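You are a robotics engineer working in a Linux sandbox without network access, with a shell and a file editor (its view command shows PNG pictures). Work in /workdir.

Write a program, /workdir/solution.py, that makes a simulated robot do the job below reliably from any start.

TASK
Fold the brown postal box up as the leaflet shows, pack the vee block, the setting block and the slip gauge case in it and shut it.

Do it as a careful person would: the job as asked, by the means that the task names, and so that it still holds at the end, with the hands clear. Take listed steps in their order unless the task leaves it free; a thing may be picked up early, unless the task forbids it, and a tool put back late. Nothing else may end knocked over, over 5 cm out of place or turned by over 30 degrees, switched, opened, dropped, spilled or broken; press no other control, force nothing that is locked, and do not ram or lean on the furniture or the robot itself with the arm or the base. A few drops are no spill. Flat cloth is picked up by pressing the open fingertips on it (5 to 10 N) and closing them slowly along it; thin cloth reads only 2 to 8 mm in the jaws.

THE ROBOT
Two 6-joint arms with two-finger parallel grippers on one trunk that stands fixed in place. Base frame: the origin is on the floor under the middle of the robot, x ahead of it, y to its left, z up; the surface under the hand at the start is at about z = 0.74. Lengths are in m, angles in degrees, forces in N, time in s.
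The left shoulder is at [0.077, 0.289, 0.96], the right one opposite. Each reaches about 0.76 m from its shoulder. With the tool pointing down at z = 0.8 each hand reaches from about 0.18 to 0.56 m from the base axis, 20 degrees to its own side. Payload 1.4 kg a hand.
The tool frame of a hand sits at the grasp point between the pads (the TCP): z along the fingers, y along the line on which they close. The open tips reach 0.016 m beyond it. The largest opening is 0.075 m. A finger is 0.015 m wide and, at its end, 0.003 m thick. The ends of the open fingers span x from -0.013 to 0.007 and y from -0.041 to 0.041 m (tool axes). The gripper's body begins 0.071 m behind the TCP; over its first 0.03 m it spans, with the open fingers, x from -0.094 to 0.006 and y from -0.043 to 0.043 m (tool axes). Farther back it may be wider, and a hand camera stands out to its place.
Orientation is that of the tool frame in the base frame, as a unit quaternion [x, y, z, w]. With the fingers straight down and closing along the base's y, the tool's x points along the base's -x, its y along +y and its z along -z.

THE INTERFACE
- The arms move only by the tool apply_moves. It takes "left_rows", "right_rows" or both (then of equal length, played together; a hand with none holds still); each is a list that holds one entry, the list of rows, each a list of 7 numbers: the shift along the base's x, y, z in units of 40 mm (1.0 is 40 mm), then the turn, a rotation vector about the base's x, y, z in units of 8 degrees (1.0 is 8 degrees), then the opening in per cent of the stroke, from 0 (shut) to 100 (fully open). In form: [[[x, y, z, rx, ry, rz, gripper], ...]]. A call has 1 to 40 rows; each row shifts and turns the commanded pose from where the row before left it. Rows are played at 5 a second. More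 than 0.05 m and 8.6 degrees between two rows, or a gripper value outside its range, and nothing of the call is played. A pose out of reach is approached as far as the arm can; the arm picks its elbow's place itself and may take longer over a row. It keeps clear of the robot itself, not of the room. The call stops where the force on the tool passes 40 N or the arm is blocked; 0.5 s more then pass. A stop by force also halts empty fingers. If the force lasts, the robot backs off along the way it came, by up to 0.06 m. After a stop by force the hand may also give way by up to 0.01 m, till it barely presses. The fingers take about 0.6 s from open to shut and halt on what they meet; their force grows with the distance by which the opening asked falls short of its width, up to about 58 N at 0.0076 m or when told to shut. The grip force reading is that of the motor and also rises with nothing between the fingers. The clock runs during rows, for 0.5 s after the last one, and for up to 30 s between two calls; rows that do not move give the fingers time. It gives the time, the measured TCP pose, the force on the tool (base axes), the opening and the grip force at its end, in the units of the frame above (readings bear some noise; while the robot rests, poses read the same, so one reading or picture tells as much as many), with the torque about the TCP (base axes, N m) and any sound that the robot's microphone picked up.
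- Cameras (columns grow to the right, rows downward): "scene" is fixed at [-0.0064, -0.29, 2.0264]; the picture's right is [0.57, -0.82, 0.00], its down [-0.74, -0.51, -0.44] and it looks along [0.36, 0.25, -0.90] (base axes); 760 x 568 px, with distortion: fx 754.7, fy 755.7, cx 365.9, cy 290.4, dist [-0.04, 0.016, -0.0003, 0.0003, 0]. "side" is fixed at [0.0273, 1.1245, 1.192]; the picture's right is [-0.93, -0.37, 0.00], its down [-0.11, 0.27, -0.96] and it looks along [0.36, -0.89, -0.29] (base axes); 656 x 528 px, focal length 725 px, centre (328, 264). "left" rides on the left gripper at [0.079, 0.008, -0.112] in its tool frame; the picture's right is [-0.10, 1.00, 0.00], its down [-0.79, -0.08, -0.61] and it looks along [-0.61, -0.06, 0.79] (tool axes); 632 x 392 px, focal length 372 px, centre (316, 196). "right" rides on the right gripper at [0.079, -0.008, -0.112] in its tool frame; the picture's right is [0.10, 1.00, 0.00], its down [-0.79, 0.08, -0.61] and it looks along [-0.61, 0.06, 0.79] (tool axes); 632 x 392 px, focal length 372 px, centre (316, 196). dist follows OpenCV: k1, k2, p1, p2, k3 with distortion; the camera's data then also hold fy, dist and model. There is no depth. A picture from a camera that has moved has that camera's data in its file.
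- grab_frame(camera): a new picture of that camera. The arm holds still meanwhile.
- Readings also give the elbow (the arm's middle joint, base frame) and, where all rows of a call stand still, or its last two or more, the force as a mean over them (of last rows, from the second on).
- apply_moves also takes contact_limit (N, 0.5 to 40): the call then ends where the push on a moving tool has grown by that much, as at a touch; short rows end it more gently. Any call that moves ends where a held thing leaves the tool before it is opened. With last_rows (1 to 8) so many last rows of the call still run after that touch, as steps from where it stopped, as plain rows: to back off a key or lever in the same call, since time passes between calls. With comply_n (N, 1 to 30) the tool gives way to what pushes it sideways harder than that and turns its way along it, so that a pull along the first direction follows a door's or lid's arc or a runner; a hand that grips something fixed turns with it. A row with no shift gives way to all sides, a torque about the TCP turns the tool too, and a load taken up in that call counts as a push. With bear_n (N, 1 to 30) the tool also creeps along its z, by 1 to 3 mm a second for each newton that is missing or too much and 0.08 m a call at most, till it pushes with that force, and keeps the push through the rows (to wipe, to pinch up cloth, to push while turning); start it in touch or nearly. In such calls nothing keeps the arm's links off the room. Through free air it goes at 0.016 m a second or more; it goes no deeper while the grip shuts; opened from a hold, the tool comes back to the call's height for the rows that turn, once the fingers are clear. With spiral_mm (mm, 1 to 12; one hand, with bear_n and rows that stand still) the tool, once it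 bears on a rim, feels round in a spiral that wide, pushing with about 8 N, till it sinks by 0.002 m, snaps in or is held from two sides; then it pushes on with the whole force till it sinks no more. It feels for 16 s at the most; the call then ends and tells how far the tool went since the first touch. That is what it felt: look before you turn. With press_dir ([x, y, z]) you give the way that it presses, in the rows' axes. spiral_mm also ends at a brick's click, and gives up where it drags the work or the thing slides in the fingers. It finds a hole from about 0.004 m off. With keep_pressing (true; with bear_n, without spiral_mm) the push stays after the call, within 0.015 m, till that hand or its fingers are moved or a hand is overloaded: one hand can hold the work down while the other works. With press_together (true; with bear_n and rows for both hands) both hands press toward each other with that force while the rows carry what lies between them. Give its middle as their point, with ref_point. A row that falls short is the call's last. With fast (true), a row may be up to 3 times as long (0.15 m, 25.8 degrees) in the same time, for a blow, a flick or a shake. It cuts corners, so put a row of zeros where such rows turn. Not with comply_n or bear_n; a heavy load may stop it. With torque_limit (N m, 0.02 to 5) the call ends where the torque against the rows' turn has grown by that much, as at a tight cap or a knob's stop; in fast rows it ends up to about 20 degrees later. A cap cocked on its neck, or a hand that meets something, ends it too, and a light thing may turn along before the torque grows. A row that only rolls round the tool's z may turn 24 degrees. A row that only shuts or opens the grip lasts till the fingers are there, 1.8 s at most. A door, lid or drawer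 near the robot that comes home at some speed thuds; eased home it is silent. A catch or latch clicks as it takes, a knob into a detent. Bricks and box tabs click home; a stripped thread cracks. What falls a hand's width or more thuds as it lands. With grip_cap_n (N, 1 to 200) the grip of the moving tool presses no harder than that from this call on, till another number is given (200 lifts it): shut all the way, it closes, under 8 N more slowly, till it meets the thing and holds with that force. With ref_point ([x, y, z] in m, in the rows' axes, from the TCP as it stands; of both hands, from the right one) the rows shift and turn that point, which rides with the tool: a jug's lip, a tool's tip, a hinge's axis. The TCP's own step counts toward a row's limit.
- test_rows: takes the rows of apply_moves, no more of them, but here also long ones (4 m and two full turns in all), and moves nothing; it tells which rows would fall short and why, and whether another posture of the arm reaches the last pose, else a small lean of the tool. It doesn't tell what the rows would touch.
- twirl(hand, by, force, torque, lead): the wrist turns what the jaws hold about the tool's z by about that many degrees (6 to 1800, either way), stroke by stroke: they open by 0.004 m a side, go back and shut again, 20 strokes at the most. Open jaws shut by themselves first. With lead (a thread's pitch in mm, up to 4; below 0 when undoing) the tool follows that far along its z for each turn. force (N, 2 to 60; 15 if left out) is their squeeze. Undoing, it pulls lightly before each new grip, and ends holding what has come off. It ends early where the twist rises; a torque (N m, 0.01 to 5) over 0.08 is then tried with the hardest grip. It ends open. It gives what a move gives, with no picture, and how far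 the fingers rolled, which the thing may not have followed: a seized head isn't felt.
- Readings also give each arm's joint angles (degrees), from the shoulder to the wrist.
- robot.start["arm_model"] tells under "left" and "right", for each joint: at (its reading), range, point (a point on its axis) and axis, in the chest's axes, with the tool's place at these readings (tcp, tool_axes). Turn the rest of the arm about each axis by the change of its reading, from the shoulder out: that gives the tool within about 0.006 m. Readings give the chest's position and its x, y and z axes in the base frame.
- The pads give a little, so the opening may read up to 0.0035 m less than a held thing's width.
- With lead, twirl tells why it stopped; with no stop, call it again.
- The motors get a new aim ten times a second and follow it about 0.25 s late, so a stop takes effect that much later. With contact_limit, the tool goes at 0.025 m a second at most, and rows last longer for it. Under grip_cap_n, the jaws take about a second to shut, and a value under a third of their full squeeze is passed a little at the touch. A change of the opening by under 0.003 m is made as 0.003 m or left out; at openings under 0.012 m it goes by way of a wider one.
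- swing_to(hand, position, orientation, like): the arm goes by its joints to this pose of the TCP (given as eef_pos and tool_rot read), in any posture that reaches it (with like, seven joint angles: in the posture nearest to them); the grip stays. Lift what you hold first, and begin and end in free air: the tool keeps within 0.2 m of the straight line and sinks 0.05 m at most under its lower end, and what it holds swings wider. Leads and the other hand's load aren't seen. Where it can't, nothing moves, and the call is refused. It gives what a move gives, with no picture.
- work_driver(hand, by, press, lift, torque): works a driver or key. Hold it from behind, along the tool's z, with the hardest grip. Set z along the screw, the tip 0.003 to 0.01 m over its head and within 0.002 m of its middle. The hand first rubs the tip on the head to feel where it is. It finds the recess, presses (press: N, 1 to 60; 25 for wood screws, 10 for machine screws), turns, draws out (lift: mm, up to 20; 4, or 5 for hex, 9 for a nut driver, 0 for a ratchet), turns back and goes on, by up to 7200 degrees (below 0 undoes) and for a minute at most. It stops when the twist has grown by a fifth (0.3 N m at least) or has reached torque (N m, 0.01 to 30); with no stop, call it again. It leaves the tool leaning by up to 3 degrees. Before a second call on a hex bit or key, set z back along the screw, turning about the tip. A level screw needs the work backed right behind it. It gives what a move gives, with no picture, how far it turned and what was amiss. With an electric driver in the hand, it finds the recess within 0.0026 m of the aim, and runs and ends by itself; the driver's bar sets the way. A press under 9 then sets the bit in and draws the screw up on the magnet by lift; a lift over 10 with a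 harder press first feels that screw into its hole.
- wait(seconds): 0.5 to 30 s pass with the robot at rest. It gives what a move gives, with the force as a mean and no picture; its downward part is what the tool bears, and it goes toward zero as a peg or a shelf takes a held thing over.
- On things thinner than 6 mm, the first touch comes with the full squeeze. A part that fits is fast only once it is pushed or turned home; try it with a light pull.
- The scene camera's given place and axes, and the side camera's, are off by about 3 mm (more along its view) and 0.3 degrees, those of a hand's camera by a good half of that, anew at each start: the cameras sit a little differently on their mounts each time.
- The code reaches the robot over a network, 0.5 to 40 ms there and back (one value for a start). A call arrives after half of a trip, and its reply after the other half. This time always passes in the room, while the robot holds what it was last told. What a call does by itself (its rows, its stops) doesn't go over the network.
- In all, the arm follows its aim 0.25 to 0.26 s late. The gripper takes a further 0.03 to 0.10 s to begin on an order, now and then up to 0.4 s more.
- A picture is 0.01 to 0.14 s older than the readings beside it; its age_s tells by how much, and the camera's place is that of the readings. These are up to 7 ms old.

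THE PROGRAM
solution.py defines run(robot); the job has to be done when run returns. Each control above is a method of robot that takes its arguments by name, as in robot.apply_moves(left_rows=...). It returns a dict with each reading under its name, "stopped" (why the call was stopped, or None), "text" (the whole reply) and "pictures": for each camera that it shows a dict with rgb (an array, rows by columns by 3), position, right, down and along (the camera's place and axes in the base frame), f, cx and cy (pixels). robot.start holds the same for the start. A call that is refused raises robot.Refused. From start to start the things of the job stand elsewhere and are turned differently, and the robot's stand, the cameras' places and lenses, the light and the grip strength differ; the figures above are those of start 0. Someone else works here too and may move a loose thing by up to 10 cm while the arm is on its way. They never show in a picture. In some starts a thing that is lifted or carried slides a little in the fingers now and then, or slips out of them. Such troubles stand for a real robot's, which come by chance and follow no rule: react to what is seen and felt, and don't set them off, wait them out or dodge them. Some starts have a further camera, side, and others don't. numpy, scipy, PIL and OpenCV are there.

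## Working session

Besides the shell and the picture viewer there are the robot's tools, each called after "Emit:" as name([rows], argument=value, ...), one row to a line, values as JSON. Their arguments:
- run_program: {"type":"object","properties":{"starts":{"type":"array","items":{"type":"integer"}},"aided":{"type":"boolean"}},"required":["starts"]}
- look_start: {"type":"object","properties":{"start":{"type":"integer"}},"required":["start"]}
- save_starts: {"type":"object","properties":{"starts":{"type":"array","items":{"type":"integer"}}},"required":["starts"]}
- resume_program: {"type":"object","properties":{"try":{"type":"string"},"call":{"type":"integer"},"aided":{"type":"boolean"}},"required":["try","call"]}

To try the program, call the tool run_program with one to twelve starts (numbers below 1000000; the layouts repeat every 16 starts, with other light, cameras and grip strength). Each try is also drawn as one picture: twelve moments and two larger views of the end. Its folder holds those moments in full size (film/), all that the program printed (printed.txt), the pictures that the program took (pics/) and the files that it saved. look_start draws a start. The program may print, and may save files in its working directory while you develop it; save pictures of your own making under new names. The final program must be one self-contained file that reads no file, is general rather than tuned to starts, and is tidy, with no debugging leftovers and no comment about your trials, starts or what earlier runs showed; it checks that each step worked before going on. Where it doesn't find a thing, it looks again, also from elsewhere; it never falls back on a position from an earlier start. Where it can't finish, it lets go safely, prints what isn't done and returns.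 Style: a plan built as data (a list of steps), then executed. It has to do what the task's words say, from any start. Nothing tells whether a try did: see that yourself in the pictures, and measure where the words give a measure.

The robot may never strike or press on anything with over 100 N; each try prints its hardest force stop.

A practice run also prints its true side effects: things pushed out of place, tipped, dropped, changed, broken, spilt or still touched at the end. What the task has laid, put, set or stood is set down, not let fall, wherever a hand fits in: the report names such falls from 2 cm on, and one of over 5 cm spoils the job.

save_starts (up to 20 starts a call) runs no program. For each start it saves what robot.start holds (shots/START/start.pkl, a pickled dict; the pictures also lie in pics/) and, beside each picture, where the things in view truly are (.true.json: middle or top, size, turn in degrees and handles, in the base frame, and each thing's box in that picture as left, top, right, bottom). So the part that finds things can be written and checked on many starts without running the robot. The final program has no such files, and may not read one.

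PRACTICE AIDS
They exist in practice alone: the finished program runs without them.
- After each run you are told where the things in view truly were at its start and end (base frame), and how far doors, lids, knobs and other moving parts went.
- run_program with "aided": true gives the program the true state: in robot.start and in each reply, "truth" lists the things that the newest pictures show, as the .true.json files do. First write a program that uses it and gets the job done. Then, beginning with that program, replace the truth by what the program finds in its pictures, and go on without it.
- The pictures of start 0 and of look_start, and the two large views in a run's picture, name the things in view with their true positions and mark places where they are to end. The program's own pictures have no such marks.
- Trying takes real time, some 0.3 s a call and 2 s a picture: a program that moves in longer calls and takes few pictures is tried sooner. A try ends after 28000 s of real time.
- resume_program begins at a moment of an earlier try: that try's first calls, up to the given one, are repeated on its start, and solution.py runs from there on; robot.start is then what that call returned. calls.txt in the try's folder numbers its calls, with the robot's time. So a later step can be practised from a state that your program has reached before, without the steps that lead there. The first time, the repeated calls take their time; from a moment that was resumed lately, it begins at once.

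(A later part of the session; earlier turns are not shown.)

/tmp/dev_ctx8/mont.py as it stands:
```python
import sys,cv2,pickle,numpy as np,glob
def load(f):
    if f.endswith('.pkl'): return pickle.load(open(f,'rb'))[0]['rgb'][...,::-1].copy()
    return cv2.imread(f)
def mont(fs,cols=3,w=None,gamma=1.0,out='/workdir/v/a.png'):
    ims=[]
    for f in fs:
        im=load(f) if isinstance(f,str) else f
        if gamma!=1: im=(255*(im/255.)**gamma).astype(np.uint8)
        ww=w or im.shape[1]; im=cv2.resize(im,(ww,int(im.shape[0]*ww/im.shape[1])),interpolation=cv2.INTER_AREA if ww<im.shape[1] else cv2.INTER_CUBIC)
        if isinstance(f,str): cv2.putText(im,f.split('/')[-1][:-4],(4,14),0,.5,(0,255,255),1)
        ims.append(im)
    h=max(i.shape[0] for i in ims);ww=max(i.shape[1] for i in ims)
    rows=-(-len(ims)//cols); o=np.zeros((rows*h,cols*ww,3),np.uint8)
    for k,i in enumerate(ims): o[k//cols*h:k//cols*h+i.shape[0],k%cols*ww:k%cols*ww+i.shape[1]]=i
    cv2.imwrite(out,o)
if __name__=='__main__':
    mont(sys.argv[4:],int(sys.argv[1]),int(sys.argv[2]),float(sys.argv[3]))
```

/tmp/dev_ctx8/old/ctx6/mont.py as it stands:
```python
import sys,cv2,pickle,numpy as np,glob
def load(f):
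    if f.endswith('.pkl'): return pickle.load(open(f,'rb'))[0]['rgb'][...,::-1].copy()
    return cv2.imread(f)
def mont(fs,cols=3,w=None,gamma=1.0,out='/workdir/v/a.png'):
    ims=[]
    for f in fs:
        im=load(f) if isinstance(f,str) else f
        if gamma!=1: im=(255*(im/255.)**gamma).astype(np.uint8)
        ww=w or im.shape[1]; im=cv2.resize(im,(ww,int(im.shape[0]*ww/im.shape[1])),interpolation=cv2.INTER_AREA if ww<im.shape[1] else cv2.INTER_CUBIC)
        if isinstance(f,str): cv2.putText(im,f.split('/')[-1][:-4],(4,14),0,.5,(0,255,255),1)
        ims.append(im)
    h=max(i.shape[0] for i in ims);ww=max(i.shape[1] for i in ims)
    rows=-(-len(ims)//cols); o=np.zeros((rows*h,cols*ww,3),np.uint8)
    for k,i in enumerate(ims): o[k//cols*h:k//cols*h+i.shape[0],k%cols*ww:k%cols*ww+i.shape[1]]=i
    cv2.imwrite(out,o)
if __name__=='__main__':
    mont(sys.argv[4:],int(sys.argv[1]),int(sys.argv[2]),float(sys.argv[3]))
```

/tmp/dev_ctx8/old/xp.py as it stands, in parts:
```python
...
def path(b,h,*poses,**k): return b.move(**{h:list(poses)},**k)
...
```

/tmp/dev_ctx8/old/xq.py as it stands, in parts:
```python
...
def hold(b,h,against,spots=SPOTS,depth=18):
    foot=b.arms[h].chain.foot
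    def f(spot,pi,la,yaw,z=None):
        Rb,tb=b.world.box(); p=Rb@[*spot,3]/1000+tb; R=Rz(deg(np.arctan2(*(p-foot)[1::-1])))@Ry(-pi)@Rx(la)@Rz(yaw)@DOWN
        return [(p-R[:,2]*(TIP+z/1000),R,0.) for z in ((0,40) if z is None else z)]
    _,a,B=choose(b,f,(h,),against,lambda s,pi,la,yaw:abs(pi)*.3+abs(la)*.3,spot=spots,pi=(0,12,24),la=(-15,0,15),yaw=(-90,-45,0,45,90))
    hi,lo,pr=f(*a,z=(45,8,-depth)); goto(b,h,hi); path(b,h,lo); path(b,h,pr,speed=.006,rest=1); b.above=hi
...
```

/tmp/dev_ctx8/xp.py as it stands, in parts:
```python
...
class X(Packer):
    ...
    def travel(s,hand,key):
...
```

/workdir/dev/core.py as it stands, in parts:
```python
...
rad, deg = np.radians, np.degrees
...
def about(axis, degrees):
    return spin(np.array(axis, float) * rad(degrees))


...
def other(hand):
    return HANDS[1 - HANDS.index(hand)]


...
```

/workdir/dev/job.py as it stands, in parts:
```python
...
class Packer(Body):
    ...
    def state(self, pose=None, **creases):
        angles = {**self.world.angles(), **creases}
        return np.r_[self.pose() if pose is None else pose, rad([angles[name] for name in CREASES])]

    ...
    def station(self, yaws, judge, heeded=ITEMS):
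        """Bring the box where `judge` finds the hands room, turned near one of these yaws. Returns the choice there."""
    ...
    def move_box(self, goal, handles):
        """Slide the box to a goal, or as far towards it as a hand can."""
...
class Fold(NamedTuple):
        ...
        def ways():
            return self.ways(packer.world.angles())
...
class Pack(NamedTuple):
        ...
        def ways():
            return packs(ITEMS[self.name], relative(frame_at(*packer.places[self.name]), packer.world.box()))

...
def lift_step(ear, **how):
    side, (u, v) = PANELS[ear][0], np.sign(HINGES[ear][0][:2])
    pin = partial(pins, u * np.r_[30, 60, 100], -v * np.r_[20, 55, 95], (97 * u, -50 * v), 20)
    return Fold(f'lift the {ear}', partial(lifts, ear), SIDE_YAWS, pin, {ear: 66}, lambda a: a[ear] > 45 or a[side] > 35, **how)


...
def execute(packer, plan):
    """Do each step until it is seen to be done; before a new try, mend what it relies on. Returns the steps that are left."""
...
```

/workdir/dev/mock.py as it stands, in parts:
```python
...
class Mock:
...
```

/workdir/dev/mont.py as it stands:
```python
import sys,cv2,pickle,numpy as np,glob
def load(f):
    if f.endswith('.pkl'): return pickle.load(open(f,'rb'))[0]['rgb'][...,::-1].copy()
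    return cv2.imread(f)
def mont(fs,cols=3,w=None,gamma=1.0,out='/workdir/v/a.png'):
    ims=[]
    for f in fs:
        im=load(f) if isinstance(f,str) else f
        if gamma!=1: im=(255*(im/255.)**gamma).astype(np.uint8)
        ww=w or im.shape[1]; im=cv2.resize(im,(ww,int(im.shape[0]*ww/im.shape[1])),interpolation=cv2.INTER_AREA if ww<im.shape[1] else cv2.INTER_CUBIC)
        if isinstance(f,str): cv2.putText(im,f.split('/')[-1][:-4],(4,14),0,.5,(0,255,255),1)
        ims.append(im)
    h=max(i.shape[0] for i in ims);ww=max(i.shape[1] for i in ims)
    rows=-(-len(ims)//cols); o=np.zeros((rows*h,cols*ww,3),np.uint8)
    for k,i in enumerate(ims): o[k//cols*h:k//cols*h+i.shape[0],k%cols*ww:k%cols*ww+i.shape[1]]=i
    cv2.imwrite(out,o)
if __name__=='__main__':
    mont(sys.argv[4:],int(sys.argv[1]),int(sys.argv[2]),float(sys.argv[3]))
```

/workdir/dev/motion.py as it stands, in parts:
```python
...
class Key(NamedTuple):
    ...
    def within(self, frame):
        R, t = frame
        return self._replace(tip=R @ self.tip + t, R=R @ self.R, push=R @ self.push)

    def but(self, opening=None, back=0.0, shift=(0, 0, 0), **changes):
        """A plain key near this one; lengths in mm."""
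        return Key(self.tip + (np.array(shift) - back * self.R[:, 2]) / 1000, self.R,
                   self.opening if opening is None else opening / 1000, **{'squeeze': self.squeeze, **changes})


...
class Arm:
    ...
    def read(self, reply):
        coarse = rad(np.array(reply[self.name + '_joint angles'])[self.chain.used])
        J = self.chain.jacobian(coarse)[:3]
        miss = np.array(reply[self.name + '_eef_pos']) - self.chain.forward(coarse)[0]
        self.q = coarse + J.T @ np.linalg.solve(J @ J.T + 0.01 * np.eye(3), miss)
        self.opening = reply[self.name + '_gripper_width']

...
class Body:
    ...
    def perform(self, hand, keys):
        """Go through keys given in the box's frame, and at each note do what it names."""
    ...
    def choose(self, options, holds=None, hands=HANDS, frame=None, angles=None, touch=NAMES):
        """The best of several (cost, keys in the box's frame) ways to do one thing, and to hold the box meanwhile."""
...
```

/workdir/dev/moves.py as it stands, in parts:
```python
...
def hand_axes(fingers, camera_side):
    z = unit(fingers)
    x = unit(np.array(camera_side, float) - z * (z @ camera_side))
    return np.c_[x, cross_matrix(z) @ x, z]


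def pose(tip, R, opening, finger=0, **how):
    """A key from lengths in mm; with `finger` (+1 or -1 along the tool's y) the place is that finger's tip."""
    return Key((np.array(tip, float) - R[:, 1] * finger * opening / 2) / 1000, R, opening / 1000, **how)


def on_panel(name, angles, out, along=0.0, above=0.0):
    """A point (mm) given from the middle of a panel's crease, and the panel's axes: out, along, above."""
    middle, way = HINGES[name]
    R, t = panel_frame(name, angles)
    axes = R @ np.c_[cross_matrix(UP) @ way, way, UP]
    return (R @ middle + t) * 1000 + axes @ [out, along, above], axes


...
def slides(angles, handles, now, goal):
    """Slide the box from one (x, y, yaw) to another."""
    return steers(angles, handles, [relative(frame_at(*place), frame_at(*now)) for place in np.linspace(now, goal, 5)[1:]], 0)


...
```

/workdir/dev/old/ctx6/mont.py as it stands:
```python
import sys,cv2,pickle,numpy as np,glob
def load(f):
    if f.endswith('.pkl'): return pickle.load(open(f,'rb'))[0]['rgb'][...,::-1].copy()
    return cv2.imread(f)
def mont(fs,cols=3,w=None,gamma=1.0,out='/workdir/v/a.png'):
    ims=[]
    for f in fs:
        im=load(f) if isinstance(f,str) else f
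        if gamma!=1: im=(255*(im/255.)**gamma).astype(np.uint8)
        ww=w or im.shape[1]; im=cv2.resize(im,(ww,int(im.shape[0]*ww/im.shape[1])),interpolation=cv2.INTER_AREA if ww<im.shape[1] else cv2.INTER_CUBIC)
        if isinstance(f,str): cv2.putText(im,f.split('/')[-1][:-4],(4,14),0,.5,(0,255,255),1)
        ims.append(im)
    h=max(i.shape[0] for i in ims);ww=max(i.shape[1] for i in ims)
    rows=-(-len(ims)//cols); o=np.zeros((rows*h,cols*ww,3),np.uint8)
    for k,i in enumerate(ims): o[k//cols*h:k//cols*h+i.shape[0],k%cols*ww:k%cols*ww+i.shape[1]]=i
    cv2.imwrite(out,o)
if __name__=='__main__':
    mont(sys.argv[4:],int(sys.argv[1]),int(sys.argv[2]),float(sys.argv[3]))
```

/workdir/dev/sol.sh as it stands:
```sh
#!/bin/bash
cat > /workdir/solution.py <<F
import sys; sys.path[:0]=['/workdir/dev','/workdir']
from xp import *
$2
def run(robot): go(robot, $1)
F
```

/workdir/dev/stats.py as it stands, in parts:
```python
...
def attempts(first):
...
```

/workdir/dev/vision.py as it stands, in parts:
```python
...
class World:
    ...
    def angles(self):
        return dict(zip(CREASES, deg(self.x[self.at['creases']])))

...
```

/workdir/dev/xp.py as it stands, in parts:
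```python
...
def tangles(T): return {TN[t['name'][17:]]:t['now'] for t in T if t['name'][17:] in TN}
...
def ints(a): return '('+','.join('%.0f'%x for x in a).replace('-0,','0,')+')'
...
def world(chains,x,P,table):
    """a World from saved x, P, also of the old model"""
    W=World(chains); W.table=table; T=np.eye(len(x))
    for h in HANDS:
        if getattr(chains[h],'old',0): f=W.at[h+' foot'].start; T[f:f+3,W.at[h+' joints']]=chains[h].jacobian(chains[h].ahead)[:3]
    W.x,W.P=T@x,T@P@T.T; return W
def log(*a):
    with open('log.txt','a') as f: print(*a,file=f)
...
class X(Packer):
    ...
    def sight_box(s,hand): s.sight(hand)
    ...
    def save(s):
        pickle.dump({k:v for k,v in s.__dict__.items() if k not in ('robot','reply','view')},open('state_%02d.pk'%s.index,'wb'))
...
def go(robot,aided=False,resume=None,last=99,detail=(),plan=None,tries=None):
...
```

```bash
cd /workdir && cut -c1-150 runs/183_start1008/log.txt | tail -32; dev/sol.sh "last=1, tries=6"; sed -n 120,221p dev/motion.py
```

```text
   (0,30,63) l d(-2,4,-2) F(0,0,1) g0/40 a(1,0,0) box(-3,1,0) 
   (0,30,11) l d(-3,5,-3) F(0,0,2) g0/40 a(1,0,0) box(-3,1,0) 
   (0,30,1) l d(0,0,1) F(0,0,-1) g0/40 a(0,0,-0) box(-3,1,0) 
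   (0,30,3) l d(0,1,-2) F(0,0,-5) g0/40 a(0,0,-0) box(-3,1,0) 
   (0,30,3) l d(19,-19,0) F(0,-1,-4) g0/40 a(-4,-4,1) box(4,-7,0) 
   (30,-9,3) l d(7,-4,-2) F(1,-2,-5) g0/39 a(-1,-1,0) box(15,-25,0) 
   (30,-9,3) l d(4,-3,-2) F(0,0,-5) g0/40 a(-1,-1,-0) box(15,-25,0) 
   (30,-9,3) l d(1,0,1) F(0,0,-1) g0/39 a(0,0,-0) box(15,-25,0) 
   (30,-9,63) l d(1,0,2) F(0,0,-1) g0/40 a(0,0,-0) box(15,-25,0) 
    => i17 box(-11,14,1) peak 10
  Fold.do.ways left room 6 merit 100 #19 (403,94,39)
   (-100,-55,7) r d(-5,3,-3) F(0,-1,1) g0/45 a(0,1,-0) box(-3,0,-0) 
   (-100,-55,3) r d(-6,1,-3) F(0,0,-19) g0/44 a(-1,1,0) R(-3,1,24) box(-3,0,-0) 
   (-97,93,46) l d(3,4,-0) F(0,0,-1) g60/0 a(1,0,0) box(-2,1,-0) 
   (-97,93,9) l d(-1,5,-1) F(0,0,1) g60/0 a(1,0,-0) box(-2,1,-0) 
   (-97,93,1) l d(-1,6,2) F(-1,-1,-5) g60/0 a(1,0,-0) box(-2,1,-0) 
   (-97,85,1) l d(1,-4,1) F(0,-6,-3) g60/2 a(-1,0,1) box(-2,1,-0) 
   (-97,85,1) l d(1,-1,-0) F(0,-3,-8) g60/3 a(0,0,0) box(-2,1,-0) 
   (-97,85,1) l d(1,-5,1) F(0,-6,-3) g60/3 a(-1,0,1) box(-2,1,-0) 
   (-97,81,1) l d(1,0,2) F(0,-6,-1) g60/4 a(-1,0,1) box(-2,1,-0) be-=2
   (-97,80,12) l d(0,-1,1) F(0,-6,1) g60/4 a(0,0,0) box(-2,1,-0) be-=13
   (-97,77,22) l d(0,0,1) F(0,-6,-2) g60/3 a(0,0,0) box(-2,1,-0) be-=28
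   (-97,69,32) l d(0,4,-3) F(0,-4,-0) g60/2 a(0,0,-0) box(-2,1,-0) be-=37
   (-97,56,38) l d(-1,9,-1) F(0,-3,-2) g60/2 a(2,0,-0) box(-2,1,-0) be-=53
   (-97,41,38) l d(-1,13,5) F(-1,-4,-5) g60/2 a(3,0,-0) box(-2,1,-0) be-=69
   (-97,22,35) l d(0,-11,5) F(0,-1,-1) g60/0 a(-2,0,1) box(-2,1,-0) be-=128
   (-97,74,28) l d(0,6,-0) F(0,0,-0) g60/0 a(1,0,0) box(-2,1,-0) be-=67
   (-97,74,63) l d(1,2,0) F(0,0,-0) g60/0 a(0,0,-0) box(-2,1,-0) 
   (-100,-55,7) r d(2,1,1) F(0,0,-0) g0/45 a(0,0,0) box(-3,0,1) 
   (-100,-55,53) r d(0,1,-3) F(0,-1,1) g0/44 a(0,0,-0) box(-3,0,1) 
    => i21 box(1,0,0) be-=67 peak 25
LEFT [] t=96 real=87

    def readings(self, hand, tip, R):
        """The joint readings at true poses, and how far each lies beyond the arm's length."""
        turn, shift = self.world.foot(hand)
        true, over = self.arms[hand].chain.inverse((tip - TIP * R[..., 2] - shift) @ turn, turn.T @ R)
        q = true
        for _ in range(3):
            q = true - self.world.joint_error(hand, q)
        return q, over

    def solve(self, hand, tip, R, push=None):
        """Joint angles to ask for, and by how many degrees or mm they keep within the arm's range."""
        chain = self.arms[hand].chain
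        asked, over = self.readings(hand, tip, R)
        if push is not None:
            points, axes = self.world.arm(hand, asked)[2:]
            moments = np.cross(tip[..., None, :] - points, push[..., None, :])
            asked = asked + (moments * axes).sum(-1) / STIFFNESS
        margin = deg(np.minimum(asked - chain.limits[:, 0], chain.limits[:, 1] - asked)) - [0, 0, 18, 0, 0, 0]
        return asked, np.minimum(margin.min(-1) - 2, -over * np.where(over > 0, 200, 1000))

    def joints(self, hand, keys):
        return self.solve(hand, *columns(keys, 'tip', 'R', 'push'))

    def balls(self, hand, q=None, opening=None):
        arm = self.arms[hand]
        q, opening = (arm.q, arm.opening) if q is None else (q, opening)
        return arm_balls(arm.chain, self.world.arm(hand, q), opening)

    def told_balls(self, hand, q, opening):
        """The arm as the robot's own guard against collisions sees it."""
        chain = self.arms[hand].chain
        return arm_balls(chain, chain.forward(q), opening)

    def claim(self, hand):
        """The room that an arm takes now."""
        return np.stack([self.balls(hand), self.told_balls(hand, self.arms[hand].goal, self.arms[hand].grip)])

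    def gaps(self, hand, asked, opening, partner=None, centres=None, box=None, touch=None):
        """Room to spare, in mm, for each row of joint angles. The fingers may meet the panels in `touch`."""
        told = self.told_balls(hand, asked, opening)
        centres = self.balls(hand, asked, opening) if centres is None else centres
        column = self.arms[hand].chain.foot + [[0, 0, 0.8], [0, 0, 1.0]]
        (Rb, tb), placed = box or (self.world.box(), fold(self.world.angles()))
        far = BALL_DEPTH > (0 if touch is None else 0.05)
        apart, radii = centres[:, far], RADII[far]
        gaps = {'table': apart[..., 2] - radii - TABLE_Z + 0.002,
                'box': panel_gaps(placed, (apart - tb) @ Rb) - radii + 0.004,
                'chest': np.minimum(block_gaps(CHEST, told) - 0.021, block_gaps(CHEST, centres) - 0.005) - RADII,
                'shoulder': (block_gaps(column, told) - RADII)[:, :HAND_COUNT] - 0.075,
                'upper arm': np.linalg.norm(told[:, HAND_COUNT - 1, None] - told[:, -2:], axis=-1) - 0.085}
        if touch is not None:
            near = ~far & (BALL_DEPTH > 0.005)
            others = [name for name in NAMES if name not in touch]
            gaps['fingers'] = 3 * (panel_gaps(placed, (centres[:, near] - tb) @ Rb, others) - RADII[near])
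            low = centres[..., 2] < TABLE_Z + 0.008
            gaps['edge'] = np.where(low, inside(self.world.table, centres[..., :2]) - 0.004, 1)
        if self.bounds is not None:
            gaps['walls'] = inside(self.bounds, centres[:, COARSE, :2]) - RADII[COARSE] + ROOMY / 1000
        for name, (R, t, bounds) in self.blocks.items():
            gap = block_gaps(bounds, (centres - t) @ R) - RADII
            gaps[name] = gap - 0.012 if name == 'leaflet' else 2 * gap
        if partner is not None:
            gaps['other arm'] = arm_gaps(centres, told, partner)[:, None]
        return {name: 1000 * gap.min(-1) for name, gap in gaps.items()}

    def play(self, hand, way, **options):
        """Play rows of (joint angles, opening)."""
        arm, idle, self.mover = self.arms[hand], self.arms[other(hand)], hand
        while way:
            rows = [arm.row(*step, 3 if 'fast' in options else 1) for step in way[:40]]
            self.take(self.robot.apply_moves(**{hand + '_rows': [rows]}, **options))
            stopped, held = self.reply['stopped'] or '', idle.key
            if stopped:
                arm.forget()
                idle.forget()
                if self.laden or 'left the tool' not in stopped:
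                    raise Trouble(stopped)
                if held:
                    self.follow(idle.name, [held])
            elif 'out of reach' in self.reply['text']:
                arm.forget()
                raise Trouble(f'the {hand} hand fell short')
            row = re.search(r'row (\d+)', stopped)
            way = way[max(1, int(row[1])) if row else 40:]

    def follow(self, hand, keys):
        """Go through keys on straight lines."""
        rows = [self.wanted(hand)]
        for b in keys:
            a = rows[-1]
            turn = unspin(b.R @ a.R.T)
            count = math.ceil(max(math.dist(a.tip, b.tip) / 0.012, deg(np.linalg.norm(turn)) / 5.5,
                                  math.dist(a.push, b.push) / 3, 0.01) / b.pace)
            rows += [Key(a.tip + s * (b.tip - a.tip), spin(s * turn) @ a.R, *(x + s * (y - x) for x, y in zip(a[2:4], b[2:4])))
                     for s in np.arange(1, count) / count] + [b] * (1 + b.pause)
        q, margin = self.joints(hand, rows[1:])
        if margin.min() < -2:
            raise Trouble(f'out of reach of the {hand} hand')
        self.play(hand, [(angles, key.opening) for angles, key in zip(q, rows[1:])], grip_cap_n=keys[-1].squeeze)
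        self.arms[hand].key = keys[-1]
```

Emit:
run_program(starts=[1008], aided=true)

```text
start 1008: the program ran to its end; ended at 85 s after 51 calls; force stops 0; side effects: none; picture: runs/184_start1008/film.png
truly, at the start (base frame, m): brown postal box middle [0.37, 0.101, 0.741], turned 39.0 degrees; vee block middle [0.513, -0.14, 0.752], turned -109.0 degrees; brown postal box inside top [0.369, 0.102, 0.743], turned 39.0 degrees; setting block middle [0.63, -0.214, 0.75], turned -19.0 degrees; slip gauge case middle [0.442, -0.224, 0.751], turned 87.0 degrees; brown postal box left side middle [0.292, 0.038, 0.741], turned to 0.0 degrees (shut 90.0, open 0.0); brown postal box left back ear middle [0.236, 0.108, 0.741], turned to 0.0 degrees (shut 90.0, open 0.0); brown postal box left front ear middle [0.349, -0.034, 0.741], turned to 0.0 degrees (shut 90.0, open 0.0); brown postal box back wall middle [0.314, 0.171, 0.741], turned to -0.0 degrees (shut 90.0, open 0.0); brown postal box front wall middle [0.427, 0.03, 0.741], turned to -0.0 degrees (shut 90.0, open 0.0); brown postal box left lid wing middle [0.188, 0.183, 0.741], turned to 0.0 degrees (shut 90.0, open 0.0); brown postal box wall top middle [0.441, 0.012, 0.741], turned to 0.0 degrees (shut 90.0, open 0.0); brown postal box inner wall middle [0.455, -0.005, 0.741], turned to 0.0 degrees (shut 90.0, open 0.0); brown postal box lid middle [0.26, 0.238, 0.741], turned to 0.0 degrees (shut 90.0, open 0.0); brown postal box right side middle [0.449, 0.163, 0.741], turned to 0.0 degrees (shut 90.0, open 0.0); brown postal box right back ear middle [0.393, 0.233, 0.741], turned to 0.0 degrees (shut 90.0, open 0.0)
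truly, at the end (base frame, m): brown postal box middle [0.396, 0.091, 0.742], turned 39.0 degrees; vee block middle [0.513, -0.14, 0.752], turned -109.0 degrees; brown postal box inside top [0.395, 0.093, 0.743], turned 39.0 degrees; setting block middle [0.63, -0.214, 0.75], turned -19.0 degrees; slip gauge case middle [0.442, -0.224, 0.751], turned 87.0 degrees; brown postal box right lid wing middle [0.354, 0.287, 0.742], turned to 0.0 degrees (shut 90.0, open 0.0); brown postal box lid flap middle [0.234, 0.291, 0.742], turned to 0.0 degrees (shut 90.0, open 0.0); brown postal box lid middle [0.285, 0.228, 0.742], turned to 0.1 degrees (shut 90.0, open 0.0); brown postal box right back ear middle [0.417, 0.224, 0.742], turned to 0.0 degrees (shut 90.0, open 0.0); brown postal box back wall middle [0.339, 0.162, 0.742], turned to -0.0 degrees (shut 90.0, open 0.0); brown postal box left lid wing middle [0.212, 0.173, 0.742], turned to -0.1 degrees (shut 90.0, open 0.0); brown postal box left front ear middle [0.376, -0.043, 0.742], turned to 0.1 degrees (shut 90.0, open 0.0); brown postal box right side middle [0.474, 0.155, 0.742], turned to 0.0 degrees (shut 90.0, open 0.0); brown postal box left back ear middle [0.269, 0.088, 0.761], turned to 64.7 degrees (shut 90.0, open 0.0); brown postal box left side middle [0.318, 0.028, 0.742], turned to -0.0 degrees (shut 90.0, open 0.0); box leaflet middle [0.679, 0.275, 0.873], turned -63.0 degrees
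truly, parts that move: brown postal box left side turns from 90 (shut) to 0 (open) degrees: 0 at the start, 0 to 0 on the way, -0 at the end; brown postal box left back ear turns from 90 (shut) to 0 (open) degrees: 0 at the start, 0 to 64.7 on the way, 64.7 at the end; brown postal box left front ear turns from 90 (shut) to 0 (open) degrees: 0 at the start, 0 to 0.1 on the way, 0.1 at the end; brown postal box back wall turns from 90 (shut) to 0 (open) degrees: -0 at the start, -0 to -0 on the way, -0 at the end; brown postal box front wall turns from 90 (shut) to 0 (open) degrees: -0 at the start, -0 to -0 on the way, 0 at the end; brown postal box left lid wing turns from 90 (shut) to 0 (open) degrees: 0 at the start, -0.1 to 0 on the way, -0.1 at the end; brown postal box wall top turns from 90 (shut) to 0 (open) degrees: 0 at the start, 0 to 0 on the way, 0 at the end; brown postal box inner wall turns from 90 (shut) to 0 (open) degrees: 0 at the start, 0 to 0 on the way, -0 at the end
left: []
```

```bash
cd /workdir && cut -c1-150 runs/184_start1008/log.txt | tail -32
```

```text
0 find the blank and the items  t=0.0 call=0 real=0
    => i11 box(1,1,0) peak 8
1 lift the back ear-  t=29.5 call=25 real=23
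  move_box.by_touch left room 36 merit 116 #0 (373,102,39)
    => i17 box(-15,16,0) peak 5
  Fold.do.ways left room 4 merit 98 #19 (399,93,39)
    => i21 box(0,0,0) be-=65 peak 25
LEFT [] t=85 real=76
```

```bash
cd /workdir && ls runs/182_start1008/pics | grep png | head -80 | tr '\n' ' '; sed -n 26,250p runs/182_start1008/calls.txt | awk '{printf "%s ", ($4=="grab_frame")?"G":($4=="swing_to"?"S":int($2))}'; ls runs/182_start1008/film
```

```text
000_left.png 000_right.png 000_scene.png 000_side.png 006_scene.png 007_left.png 008_right.png 010_left.png 013_left.png 015_left.png 019_right.png 021_right.png 024_right.png 026_scene.png 027_left.png 028_right.png 029_scene.png 030_scene.png 032_left.png 040_scene.png 041_left.png 042_right.png 048_left.png 060_scene.png 061_left.png 062_right.png 063_scene.png 065_left.png 073_scene.png 074_left.png 075_right.png 080_left.png 092_scene.png 093_left.png 094_right.png 095_scene.png 097_left.png 104_scene.png 105_left.png 106_right.png 107_scene.png 109_left.png 116_scene.png 117_left.png 118_right.png 119_scene.png 121_left.png 128_scene.png 129_left.png 130_right.png 131_scene.png 133_left.png 140_scene.png 141_left.png 142_right.png 146_left.png 157_scene.png 158_left.png 159_right.png 160_scene.png 162_left.png 169_scene.png 170_left.png 171_right.png 172_scene.png 174_left.png 181_scene.png 182_left.png 183_right.png 184_scene.png 186_left.png 192_scene.png 193_left.png 194_right.png 195_scene.png 197_left.png 203_scene.png 204_left.png 205_right.png 209_left.png G 40 G 42 43 44 50 53 G G G 59 62 65 G 67 68 69 72 78 81 84 87 G G G G 99 G 101 102 103 110 113 G G G 120 123 126 G 128 129 130 133 139 142 145 150 G G G G 157 G 159 160 161 169 172 G G G G 181 G 182 183 184 189 192 G G G G 200 G 202 203 204 209 212 G G G G 220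 G 222 222 223 228 231 G G G 237 240 243 G 245 246 247 250 256 259 262 264 G G G G 273 G 275 276 277 281 284 G G G G 292 G 294 295 296 301 303 G G G G 312 G 314 315 316 320 323 G G G G 331 G 333 334 335 340 342 G G G 349 352 355 G 356 357 361 367 370 372 375 G G G G 383 G 385 386 387 391 394 G G G G 402 G 404 405 406 411 414 G G G G 422 G 424 425 426 430 433 G G G G 441 G 443 444 445 450 452 G G G 459 462 465 G 466 467 468 474 477 480 482 G 00_0s.png
01_192s.png
02_362s.png
03_568s.png
04_742s.png
05_899s.png
06_1086s.png
07_1233s.png
08_1314s.png
09_1347s.png
10_1386s.png
11_1447s.png
```

```bash
cd /workdir && grep -n "def draws" -A14 dev/moves.py; cat > dev/liftx.py <<'E'
from xp import *
def probe(ear,lean,force,pace,tilt=0,camera=-1,down=-1.0,seat=9):
    length,place=49 if 'front' in ear else 47.2,-4*np.sign(HINGES[ear][0][0]*HINGES[ear][1][0])
    out,along=on_panel(ear,{},0)[1].T[:2]
    R=about(out,tilt)@about(np.cross(UP,out),lean)@hand_axes(-UP,camera*along)
    def at(a,s,inward,down=down,above=-1.5,**how):
        return pose(on_panel(ear,{ear:a},s,place,above)[0],R,60,np.sign(R[:,1]@out),push=-inward*out-down*UP,**how)
    near=at(0,length+8,0,2,pace=.5)
    return [near.but(shift=30*UP),near.but(shift=8*UP,note='settle'),near,at(0,length,force,3,pace=.6,pause=2),at(0,length,3,seat,pause=2),at(0,length,force,3,note='feel'),at(0,length,force,0),
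            at(17,length,force,pace=pace,note='tell'),at(17,length+12,0,0),near.but(shift=30*UP)]
def tell(s,hand): s.got=tangles(s.truth)[s.ear]
X.tell=tell
def trial(robot,sets,ear='back ear-',rounds=2,x=.45):
    b=go(robot,last=0); b.ear=ear; b.step='x'
    for _ in range(4):
        if x and b.pose()[0]<x-.015: b.move_box(np.r_[x,.09,b.pose()[2]],[])
    S=lift_step(ear); W=S.ways(b.world.angles()); H=S.pin()
    c=b.choose(W,H) if x else b.station(S.yaws,lambda f:b.choose(W,H,frame=f)); h=c.hand; cam=(-1,1)[c.index//3%2]; log('choice',h,c.index,c.room,ints(b.pose()*[1000,1000,57.3]))
    b.travel(other(h),c.hold[0].within(b.world.box())); b.perform(other(h),c.hold[1:]); b.travel(h,W[c.index][1][0].within(b.world.box())); b.sight_box(h)
    res={i:[] for i in range(len(sets))}
    for r in range(rounds):
        for i,k in enumerate(sets):
            try: b.perform(h,probe(ear,camera=cam,**k)); res[i].append('%.0f'%b.got)
            except Trouble as e: res[i].append('T'); b.perform(h,probe(ear,camera=cam,**k)[-1:])
        log('rest',tangles(b.truth)[ear]); b.sight_box(h)
    for i,k in enumerate(sets): log(*k.values(),':',*res[i])
E
cat > solution.py <<'E'
import sys; sys.path[:0]=['/workdir/dev','/workdir']
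from liftx import *
def run(robot): trial(robot,[dict(lean=l,force=f,pace=p) for l in (0,2,4.5,8,11) for f,p in ((5,.6),(6.5,.6),(6.5,.2),(8.5,.6))],rounds=3)
E
```

```text
366:def draws(shift, force=6):
367-    """Press on the blank with the shut fingers and draw it along the table."""
368-    pull = 0.55 * force * unit(shift) - force * UP
369-
370-    def way(heading, lean, roll):
371-        on = pose((0, 30, 3), Rz(heading) @ Ry(-lean) @ Rz(roll) @ DOWN, 0)
372-        return 0.1 * lean, [
373-            on.but(shift=60 * UP), on.but(shift=8 * UP, note='settle'), on.but(shift=-2 * UP, pace=0.3), on.but(push=-force * UP),
374-            on.but(push=pull), on.but(shift=shift, push=pull, pace=0.6, pause=3), on.but(shift=shift, push=-force * UP),
375-            on.but(shift=shift), on.but(shift=shift + 60 * UP)]
376-    return variants(way, heading=range(0, 360, 20), lean=(0, 20, 40), roll=range(0, 360, 90))
377-
378-
379-def shuts(angles):
380-    """Stroke the lid over so that the back wall leads, nip the flap in with the other finger, and press the lid home."""
```

Emit:
run_program(starts=[1008], aided=true)

```text
start 1008: the program ran to its end; ended at 630 s after 390 calls; force stops 0; side effects: post box left side is still touched; picture: runs/185_start1008/film.png
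truly, at the start (base frame, m): brown postal box middle [0.37, 0.101, 0.741], turned 39.0 degrees; vee block middle [0.513, -0.14, 0.752], turned -109.0 degrees; brown postal box inside top [0.369, 0.102, 0.743], turned 39.0 degrees; setting block middle [0.63, -0.214, 0.75], turned -19.0 degrees; slip gauge case middle [0.442, -0.224, 0.751], turned 87.0 degrees; brown postal box left side middle [0.292, 0.038, 0.741], turned to 0.0 degrees (shut 90.0, open 0.0); brown postal box left back ear middle [0.236, 0.108, 0.741], turned to 0.0 degrees (shut 90.0, open 0.0); brown postal box left front ear middle [0.349, -0.034, 0.741], turned to 0.0 degrees (shut 90.0, open 0.0); brown postal box back wall middle [0.314, 0.171, 0.741], turned to -0.0 degrees (shut 90.0, open 0.0); brown postal box front wall middle [0.427, 0.03, 0.741], turned to -0.0 degrees (shut 90.0, open 0.0); brown postal box left lid wing middle [0.188, 0.183, 0.741], turned to 0.0 degrees (shut 90.0, open 0.0); brown postal box wall top middle [0.441, 0.012, 0.741], turned to 0.0 degrees (shut 90.0, open 0.0); brown postal box inner wall middle [0.455, -0.005, 0.741], turned to 0.0 degrees (shut 90.0, open 0.0); brown postal box lid middle [0.26, 0.238, 0.741], turned to 0.0 degrees (shut 90.0, open 0.0); brown postal box right side middle [0.449, 0.163, 0.741], turned to 0.0 degrees (shut 90.0, open 0.0); brown postal box right back ear middle [0.393, 0.233, 0.741], turned to 0.0 degrees (shut 90.0, open 0.0)
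truly, at the end (base frame, m): brown postal box middle [0.443, 0.085, 0.742], turned 37.0 degrees; vee block middle [0.513, -0.14, 0.752], turned -109.0 degrees; brown postal box inside top [0.442, 0.086, 0.743], turned 37.0 degrees; setting block middle [0.63, -0.214, 0.75], turned -19.0 degrees; slip gauge case middle [0.442, -0.224, 0.751], turned 87.0 degrees; brown postal box left back ear middle [0.313, 0.09, 0.758], turned to 48.7 degrees (shut 90.0, open 0.0); brown postal box left front ear middle [0.419, -0.049, 0.742], turned to 1.2 degrees (shut 90.0, open 0.0); brown postal box left side middle [0.363, 0.024, 0.741], turned to -0.0 degrees (shut 90.0, open 0.0); brown postal box left lid wing middle [0.262, 0.172, 0.742], turned to -0.1 degrees (shut 90.0, open 0.0); brown postal box front wall middle [0.498, 0.013, 0.742], turned to 0.8 degrees (shut 90.0, open 0.0); brown postal box back wall middle [0.388, 0.157, 0.742], turned to -0.0 degrees (shut 90.0, open 0.0); brown postal box wall top middle [0.512, -0.005, 0.742], turned to 0.0 degrees (shut 90.0, open 0.0); brown postal box inner wall middle [0.525, -0.022, 0.742], turned to 0.0 degrees (shut 90.0, open 0.0); brown postal box lid middle [0.336, 0.225, 0.742], turned to 0.1 degrees (shut 90.0, open 0.0); brown postal box lid flap middle [0.287, 0.289, 0.742], turned to 0.5 degrees (shut 90.0, open 0.0); brown postal box right back ear middle [0.468, 0.217, 0.742], turned to -0.0 degrees (shut 90.0, open 0.0)
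truly, parts that move: brown postal box left side turns from 90 (shut) to 0 (open) degrees: 0 at the start, -0.2 to 0 on the way, -0 at the end; brown postal box left back ear turns from 90 (shut) to 0 (open) degrees: 0 at the start, 0 to 138.1 on the way, 48.7 at the end; brown postal box left front ear turns from 90 (shut) to 0 (open) degrees: 0 at the start, 0 to 5.8 on the way, 1.2 at the end; brown postal box back wall turns from 90 (shut) to 0 (open) degrees: -0 at the start, -0.4 to -0 on the way, -0 at the end; brown postal box front wall turns from 90 (shut) to 0 (open) degrees: -0 at the start, -0 to 5.8 on the way, 0.8 at the end; brown postal box left lid wing turns from 90 (shut) to 0 (open) degrees: 0 at the start, -0.3 to 0.1 on the way, -0.1 at the end; brown postal box wall top turns from 90 (shut) to 0 (open) degrees: 0 at the start, 0 to 0 on the way, 0 at the end; brown postal box inner wall turns from 90 (shut) to 0 (open) degrees: 0 at the start, 0 to 0 on the way, 0 at the end
left: []
```

```bash
cd /workdir && cut -c1-150 runs/185_start1008/log.txt | tail -34
```

```text
0 find the blank and the items  t=0.0 call=0 real=0
    => i11 box(2,1,0) peak 8
LEFT [] t=30 real=25
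  move_box.by_touch left room 31 merit 116 #0 (373,102,39)
    => i17 box(-9,8,2) peak 5
choice left 18 15.574460253309146 (439,90,41)
rest 49.6
    sight v21 corr (-3,2,-0)
rest 49.8
    sight v22 corr (-4,0,-0)
rest 48.7
    sight v23 corr (-3,0,-0)
0 5 0.6 : 1 99 98
0 6.5 0.6 : 17 121 120
0 6.5 0.2 : 19 125 122
0 8.5 0.6 : 25 94 96
2 5 0.6 : 26 101 103
2 6.5 0.6 : 32 124 121
2 6.5 0.2 : 36 127 122
2 8.5 0.6 : 116 96 137
4.5 5 0.6 : 99 103 103
4.5 6.5 0.6 : 120 122 123
4.5 6.5 0.2 : 123 126 123
4.5 8.5 0.6 : 119 138 92
8 5 0.6 : 80 102 101
8 6.5 0.6 : 121 126 121
8 6.5 0.2 : 121 124 123
8 8.5 0.6 : 84 84 100
11 5 0.6 : 76 101 89
11 6.5 0.6 : 121 122 121
11 6.5 0.2 : 120 123 120
11 8.5 0.6 : 86 72 82
```

```bash
cd /workdir && P=runs/182_start1008/pics; python3 dev/mont.py 3 500 0.8 $P/048_left.png $P/080_left.png $P/146_left.png $P/209_left.png $(ls $P/2[6-7]*_left.png | sed -n '2,3p'); ls $P/2[6-8]*.png | tr '\n' ' '
```

```text
runs/182_start1008/pics/262_scene.png runs/182_start1008/pics/263_left.png runs/182_start1008/pics/264_right.png runs/182_start1008/pics/268_left.png runs/182_start1008/pics/277_scene.png runs/182_start1008/pics/278_left.png runs/182_start1008/pics/279_right.png runs/182_start1008/pics/280_scene.png runs/182_start1008/pics/282_right.png runs/182_start1008/pics/286_scene.png runs/182_start1008/pics/287_left.png runs/182_start1008/pics/288_right.png 
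```

View /workdir/v/a.png

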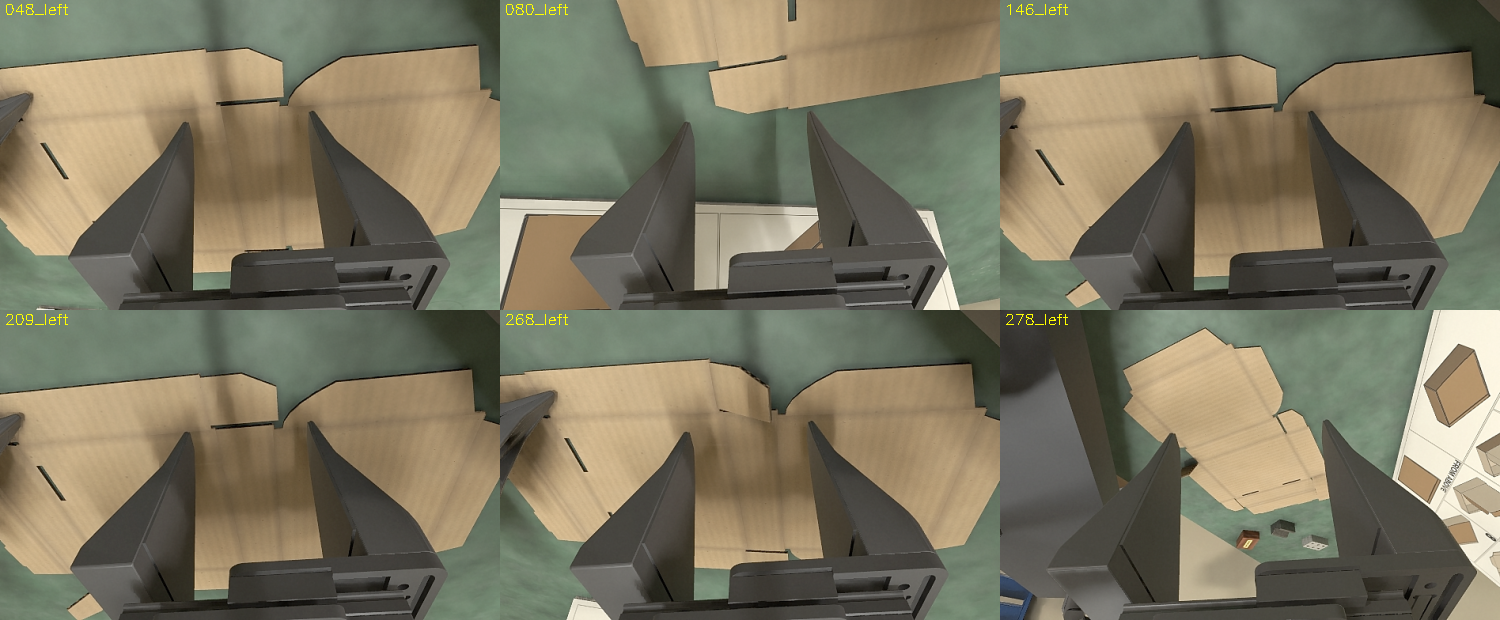

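```bash
cd /workdir && grep -n "def slides" -A26 dev/moves.py; P=runs/182_start1008/pics; python3 dev/mont.py 4 380 0.8 $P/092_scene.png $P/097_left.png $P/104_scene.png $P/109_left.png $P/116_scene.png $P/128_scene.png $P/140_scene.png $P/203_scene.png
```

```text
270:def slides(angles, handles, now, goal):
271-    """Slide the box from one (x, y, yaw) to another."""
272-    return steers(angles, handles, [relative(frame_at(*place), frame_at(*now)) for place in np.linspace(now, goal, 5)[1:]], 0)
273-
274-
275-def rocks(crease, by, angles):
276-    """Rock the tray over a crease and back, so that the table bends up the panel beyond it."""
277-    return steers(angles, ['side-', 'side+'], [bend(crease, -by * s) for s in (0.25, 0.5, 0.75, 1, 1, 1, 0.75, 0.5, 0.25, 0)], 5)
278-
279-
280-def rakes(name, length, anchor, top, angles):
281-    """Press one finger on the card inside a standing panel, and with the other bend the panel over to `top` degrees."""
282-    out, along = on_panel(name, {}, 0)[1].T[:2]
283-    raised = [{key: s * angles[key] for key in ('back', 'lid')} for s in ((1, 0.6, 0.3, 0) if 'wing' in name else (0,))]
284-    hold, first = min(length - 4, 0.6 * anchor), min(anchor, 60 - length * math.cos(rad(angles[name])))
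285-
286-    def way(place, tilt, camera):
287-        def at(lean, opening, down=0, inward=0, state={}, above=1.5, anchor=anchor, **how):
288-            R = about(out, tilt) @ about(np.cross(UP, out), -lean) @ hand_axes(-UP, camera * along)
289-            tip = on_panel(name, state, -anchor, place, 1.5)[0] + (above - 1.5) * UP
290-            return pose(tip, R, opening, -np.sign(R[:, 1] @ out), push=-down * UP - inward * out, squeeze=22, **how)
291-
292-        def over(angle, **how):
293-            span = anchor + hold * np.exp(1j * rad(angle))
294-            push = np.interp(angle, (125, 150, 175), (13, 21, 26)), np.interp(angle, (120, 170), (0, 5))
295-            return at(deg(np.angle(span)), abs(span), *push, **how)
296-        near = [at(3, 75, state=state, above=7, anchor=first) for state in raised]
```

View /workdir/v/a.png

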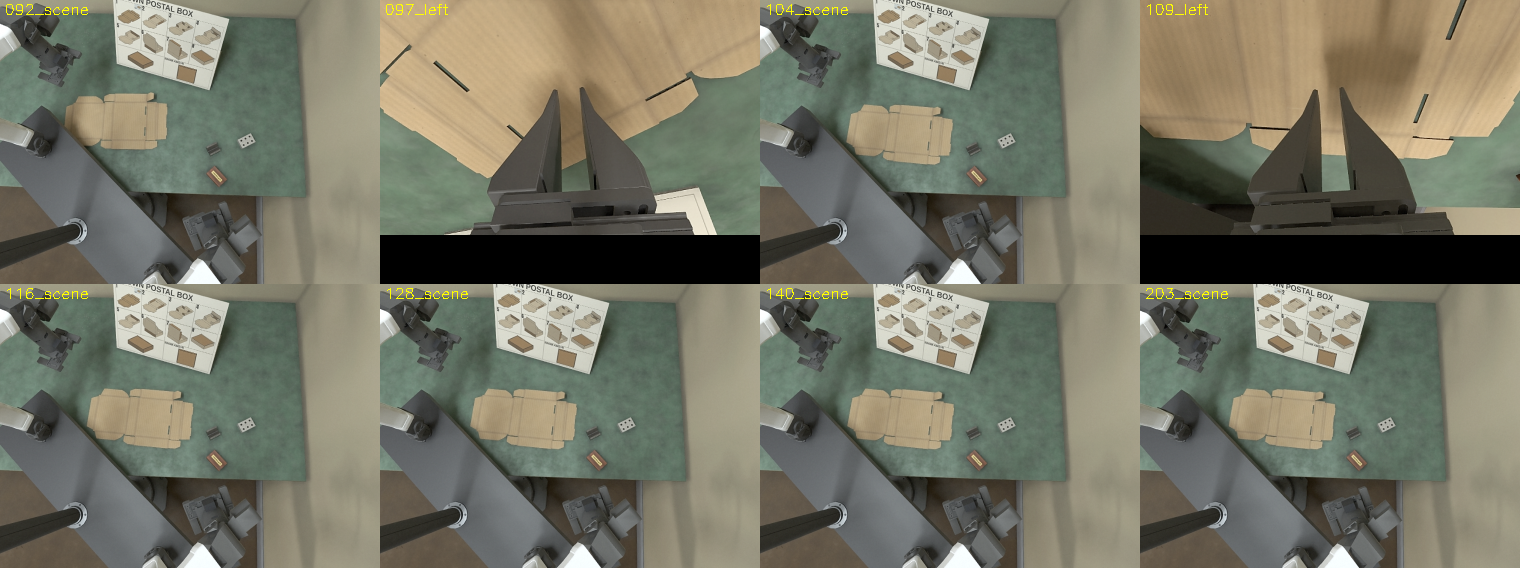

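```bash
cd /workdir && grep -n "def steers" -A20 dev/moves.py; grep -n "def rate" -A22 dev/motion.py; cat > dev/spare.py <<'E'
from mock import *
os.makedirs('/tmp/mock/lm',exist_ok=True); os.chdir('/tmp/mock/lm')
b=xp.go(Mock(0),last=0)
for ear in ('front ear+','back ear-'):
  for yaw in (0,20,39,60,80,100,180):
    b.world.x[:17]=b.state([.40,.09,rad(yaw)],**{'front ear+':0,'back ear-':0,ear:66}); out=[]
    for d in (-90,-45,-22,22,45,90):
        c=b.choose(job.slides(b.world.angles(),[ear],b.pose(),np.array([.4,.07,rad(yaw+d)]))); out.append('%s%4.0f'%(c.hand[0],max(c.room,-99)))
    print(ear,yaw,*out,sep=' | ')
E
python3 dev/spare.py
```

```text
251:def steers(angles, handles, frames, down):
252-    """Pinch the box by a standing side or ear and take it through frames, bearing down on it."""
253-    def way(name, along, slant, camera, steep):
254-        place = (18, along) if 'side' in name else (24, 5 * np.sign(HINGES[name][0][0] * HINGES[name][1][0]))
255-        upright = {**angles, name: 93 if angles[name] > 74 else angles[name] + steep}
256-
257-        def at(opening, **how):
258-            return pinch(name, upright, *place, slant, camera, opening, squeeze=45 if down else 30, **how)
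259-        wide, last = at(35 + 1.2 * steep), at(30, pause=1).within(frames[-1])
260-        return 0.1 * abs(slant) + 0.1 * steep, [
261-            wide.but(back=45), wide, at(0, pause=2, note='pinched'), *[at(0).within(frame)._replace(push=-down * UP) for frame in frames],
262-            at(0, pause=1).within(frames[-1]), last, last.but(back=45)]
263-    return variants(way, name=handles, along=(-35, 0, 35), slant=range(-45, 46, 15), camera=(-1, 1), steep=(5, 20))
264-
265-
266-def squares(side, angles):
267-    return steers(angles, [side], [(np.eye(3), np.zeros(3))], 0)
268-
269-
270-def slides(angles, handles, now, goal):
271-    """Slide the box from one (x, y, yaw) to another."""
334:    def rate(self, hand, options, box, touch, partner=None):
335-        """The room, in mm or degrees, that a hand has in each way of doing a thing, and the room that it takes."""
336-        (Rb, tb), claims = box[0], [None] * len(options)
337-        tip, R, opening, push = (np.array([[key[i] for key in keys] for _, keys in options]) for i in range(4))
338-        tip, R = tip @ Rb.T + tb, Rb @ R
339-        asked, margin = self.solve(hand, tip, R, push @ Rb.T)
340-        room = np.where(np.abs(np.diff(asked[..., 5], axis=1)).max(1, initial=0) < 2.6, margin.min(1), -90)
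341-        for i, q in zip(np.flatnonzero(room > 0), self.readings(hand, tip[room > 0], R[room > 0])[0]):
342-            centres = self.balls(hand, q, opening[i])
343-            gaps = self.gaps(hand, asked[i], opening[i], partner, centres, box, touch)
344-            room[i] = min(room[i], *(gap.min() for gap in gaps.values()))
345-            claims[i] = np.concatenate([centres, self.told_balls(hand, asked[i], opening[i])])
346-        return room, claims
347-
348-    def choose(self, options, holds=None, hands=HANDS, frame=None, angles=None, touch=NAMES):
349-        """The best of several (cost, keys in the box's frame) ways to do one thing, and to hold the box meanwhile."""
350-        box = (frame or self.world.box(), fold({**self.world.angles(), **(angles or {})}))
351-        best, chance = Choice(-np.inf, -np.inf, None, None, []), np.random.default_rng(self.failures)
352-        for hand in hands:
353-            idle = other(hand)
354-            costs = [cost for cost, _ in options] + min(self.failures, 2) * chance.uniform(0, 4, len(options))
355-            q = self.joints(idle, [LOOKOUTS[idle]])[0][0]
356-            waiting = None if holds else np.stack([self.balls(idle, q, STROKE), self.told_balls(idle, q, STROKE)])
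left: []
front ear+ | 0 | l  24 | r  29 | r  29 | r  18 | l  22 | l   7
front ear+ | 20 | l  25 | r  24 | r  24 | l  24 | r  16 | r  -4
front ear+ | 39 | l  25 | l  25 | l  25 | r  15 | l  13 | l   7
front ear+ | 60 | l  18 | l  18 | l  18 | l  14 | l  14 | l  18
front ear+ | 80 | l   9 | l   9 | l  14 | l  20 | l  20 | l  20
front ear+ | 100 | l  -0 | l  13 | l  17 | l  26 | l  26 | l  26
front ear+ | 180 | l  22 | l  23 | l  23 | l  29 | l  28 | r   2
back ear- | 0 | l  22 | l  23 | l  23 | l  29 | l  28 | r   2
back ear- | 20 | l  27 | l  27 | l  27 | l  27 | l  16 | r   4
back ear- | 39 | l  27 | l  27 | l  28 | r  19 | r  19 | r  19
back ear- | 60 | l  20 | l  21 | r  23 | r  21 | r  25 | l  20
back ear- | 80 | l   0 | r  21 | r  26 | l  27 | r  25 | l  16
back ear- | 100 | r   3 | r  24 | r  31 | r  21 | l  17 | l  27
back ear- | 180 | l  25 | r  31 | r  31 | r  19 | l  22 | l   7
```

```bash
cd /workdir && cat > dev/spare.py <<'E'
from mock import *
os.makedirs('/tmp/mock/lm',exist_ok=True); os.chdir('/tmp/mock/lm'); open('log.txt','w')
for a in (48,55,66):
    b=xp.go(Mock(0),last=0)
    b.world.x[:17]=b.state([.39,.14,rad(40)],**{'front ear+':a}); b.attempts[job.PLAN[1].what]=1
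    job.execute(b,job.PLAN[1:2])
print(open('log.txt').read())
E
python3 dev/spare.py | grep -v "^LEFT\|^left\|^0 find"; python3 - <<'E'
from PIL import Image
P='/workdir/runs/182_start1008/pics/'
ims=[Image.open(P+f).convert('RGB') for f in ('093_left.png','094_right.png')]
o=Image.new('RGB',(1264,392)); o.paste(ims[0],(0,0)); o.paste(ims[1],(632,0)); o.save('/workdir/v/b.png')
E
```

```text
1 lift the back ear-  t=4.6 call=4 real=0
  move_box.by_touch left room 17 merit 116 #61 (390,140,40)
  move_box.by_touch left room 25 merit 116 #61 (400,70,40)
  move_box.by_touch left room 25 merit 116 #61 (400,70,40)
  move_box.by_touch left room 25 merit 116 #61 (400,70,40)
  Fold.do.ways left room 7 merit 103 #18 (400,70,40)
1 lift the back ear-  t=4.6 call=4 real=0
  move_box.by_grip left room 2 merit 98 #9 (390,140,40)
  Fold.do.ways right room 20 merit 106 #23 (400,70,125)
1 lift the back ear-  t=4.6 call=4 real=0
  move_box.by_grip left room 3 merit 100 #9 (390,140,40)
  Fold.do.ways right room 20 merit 106 #23 (400,70,125)
```

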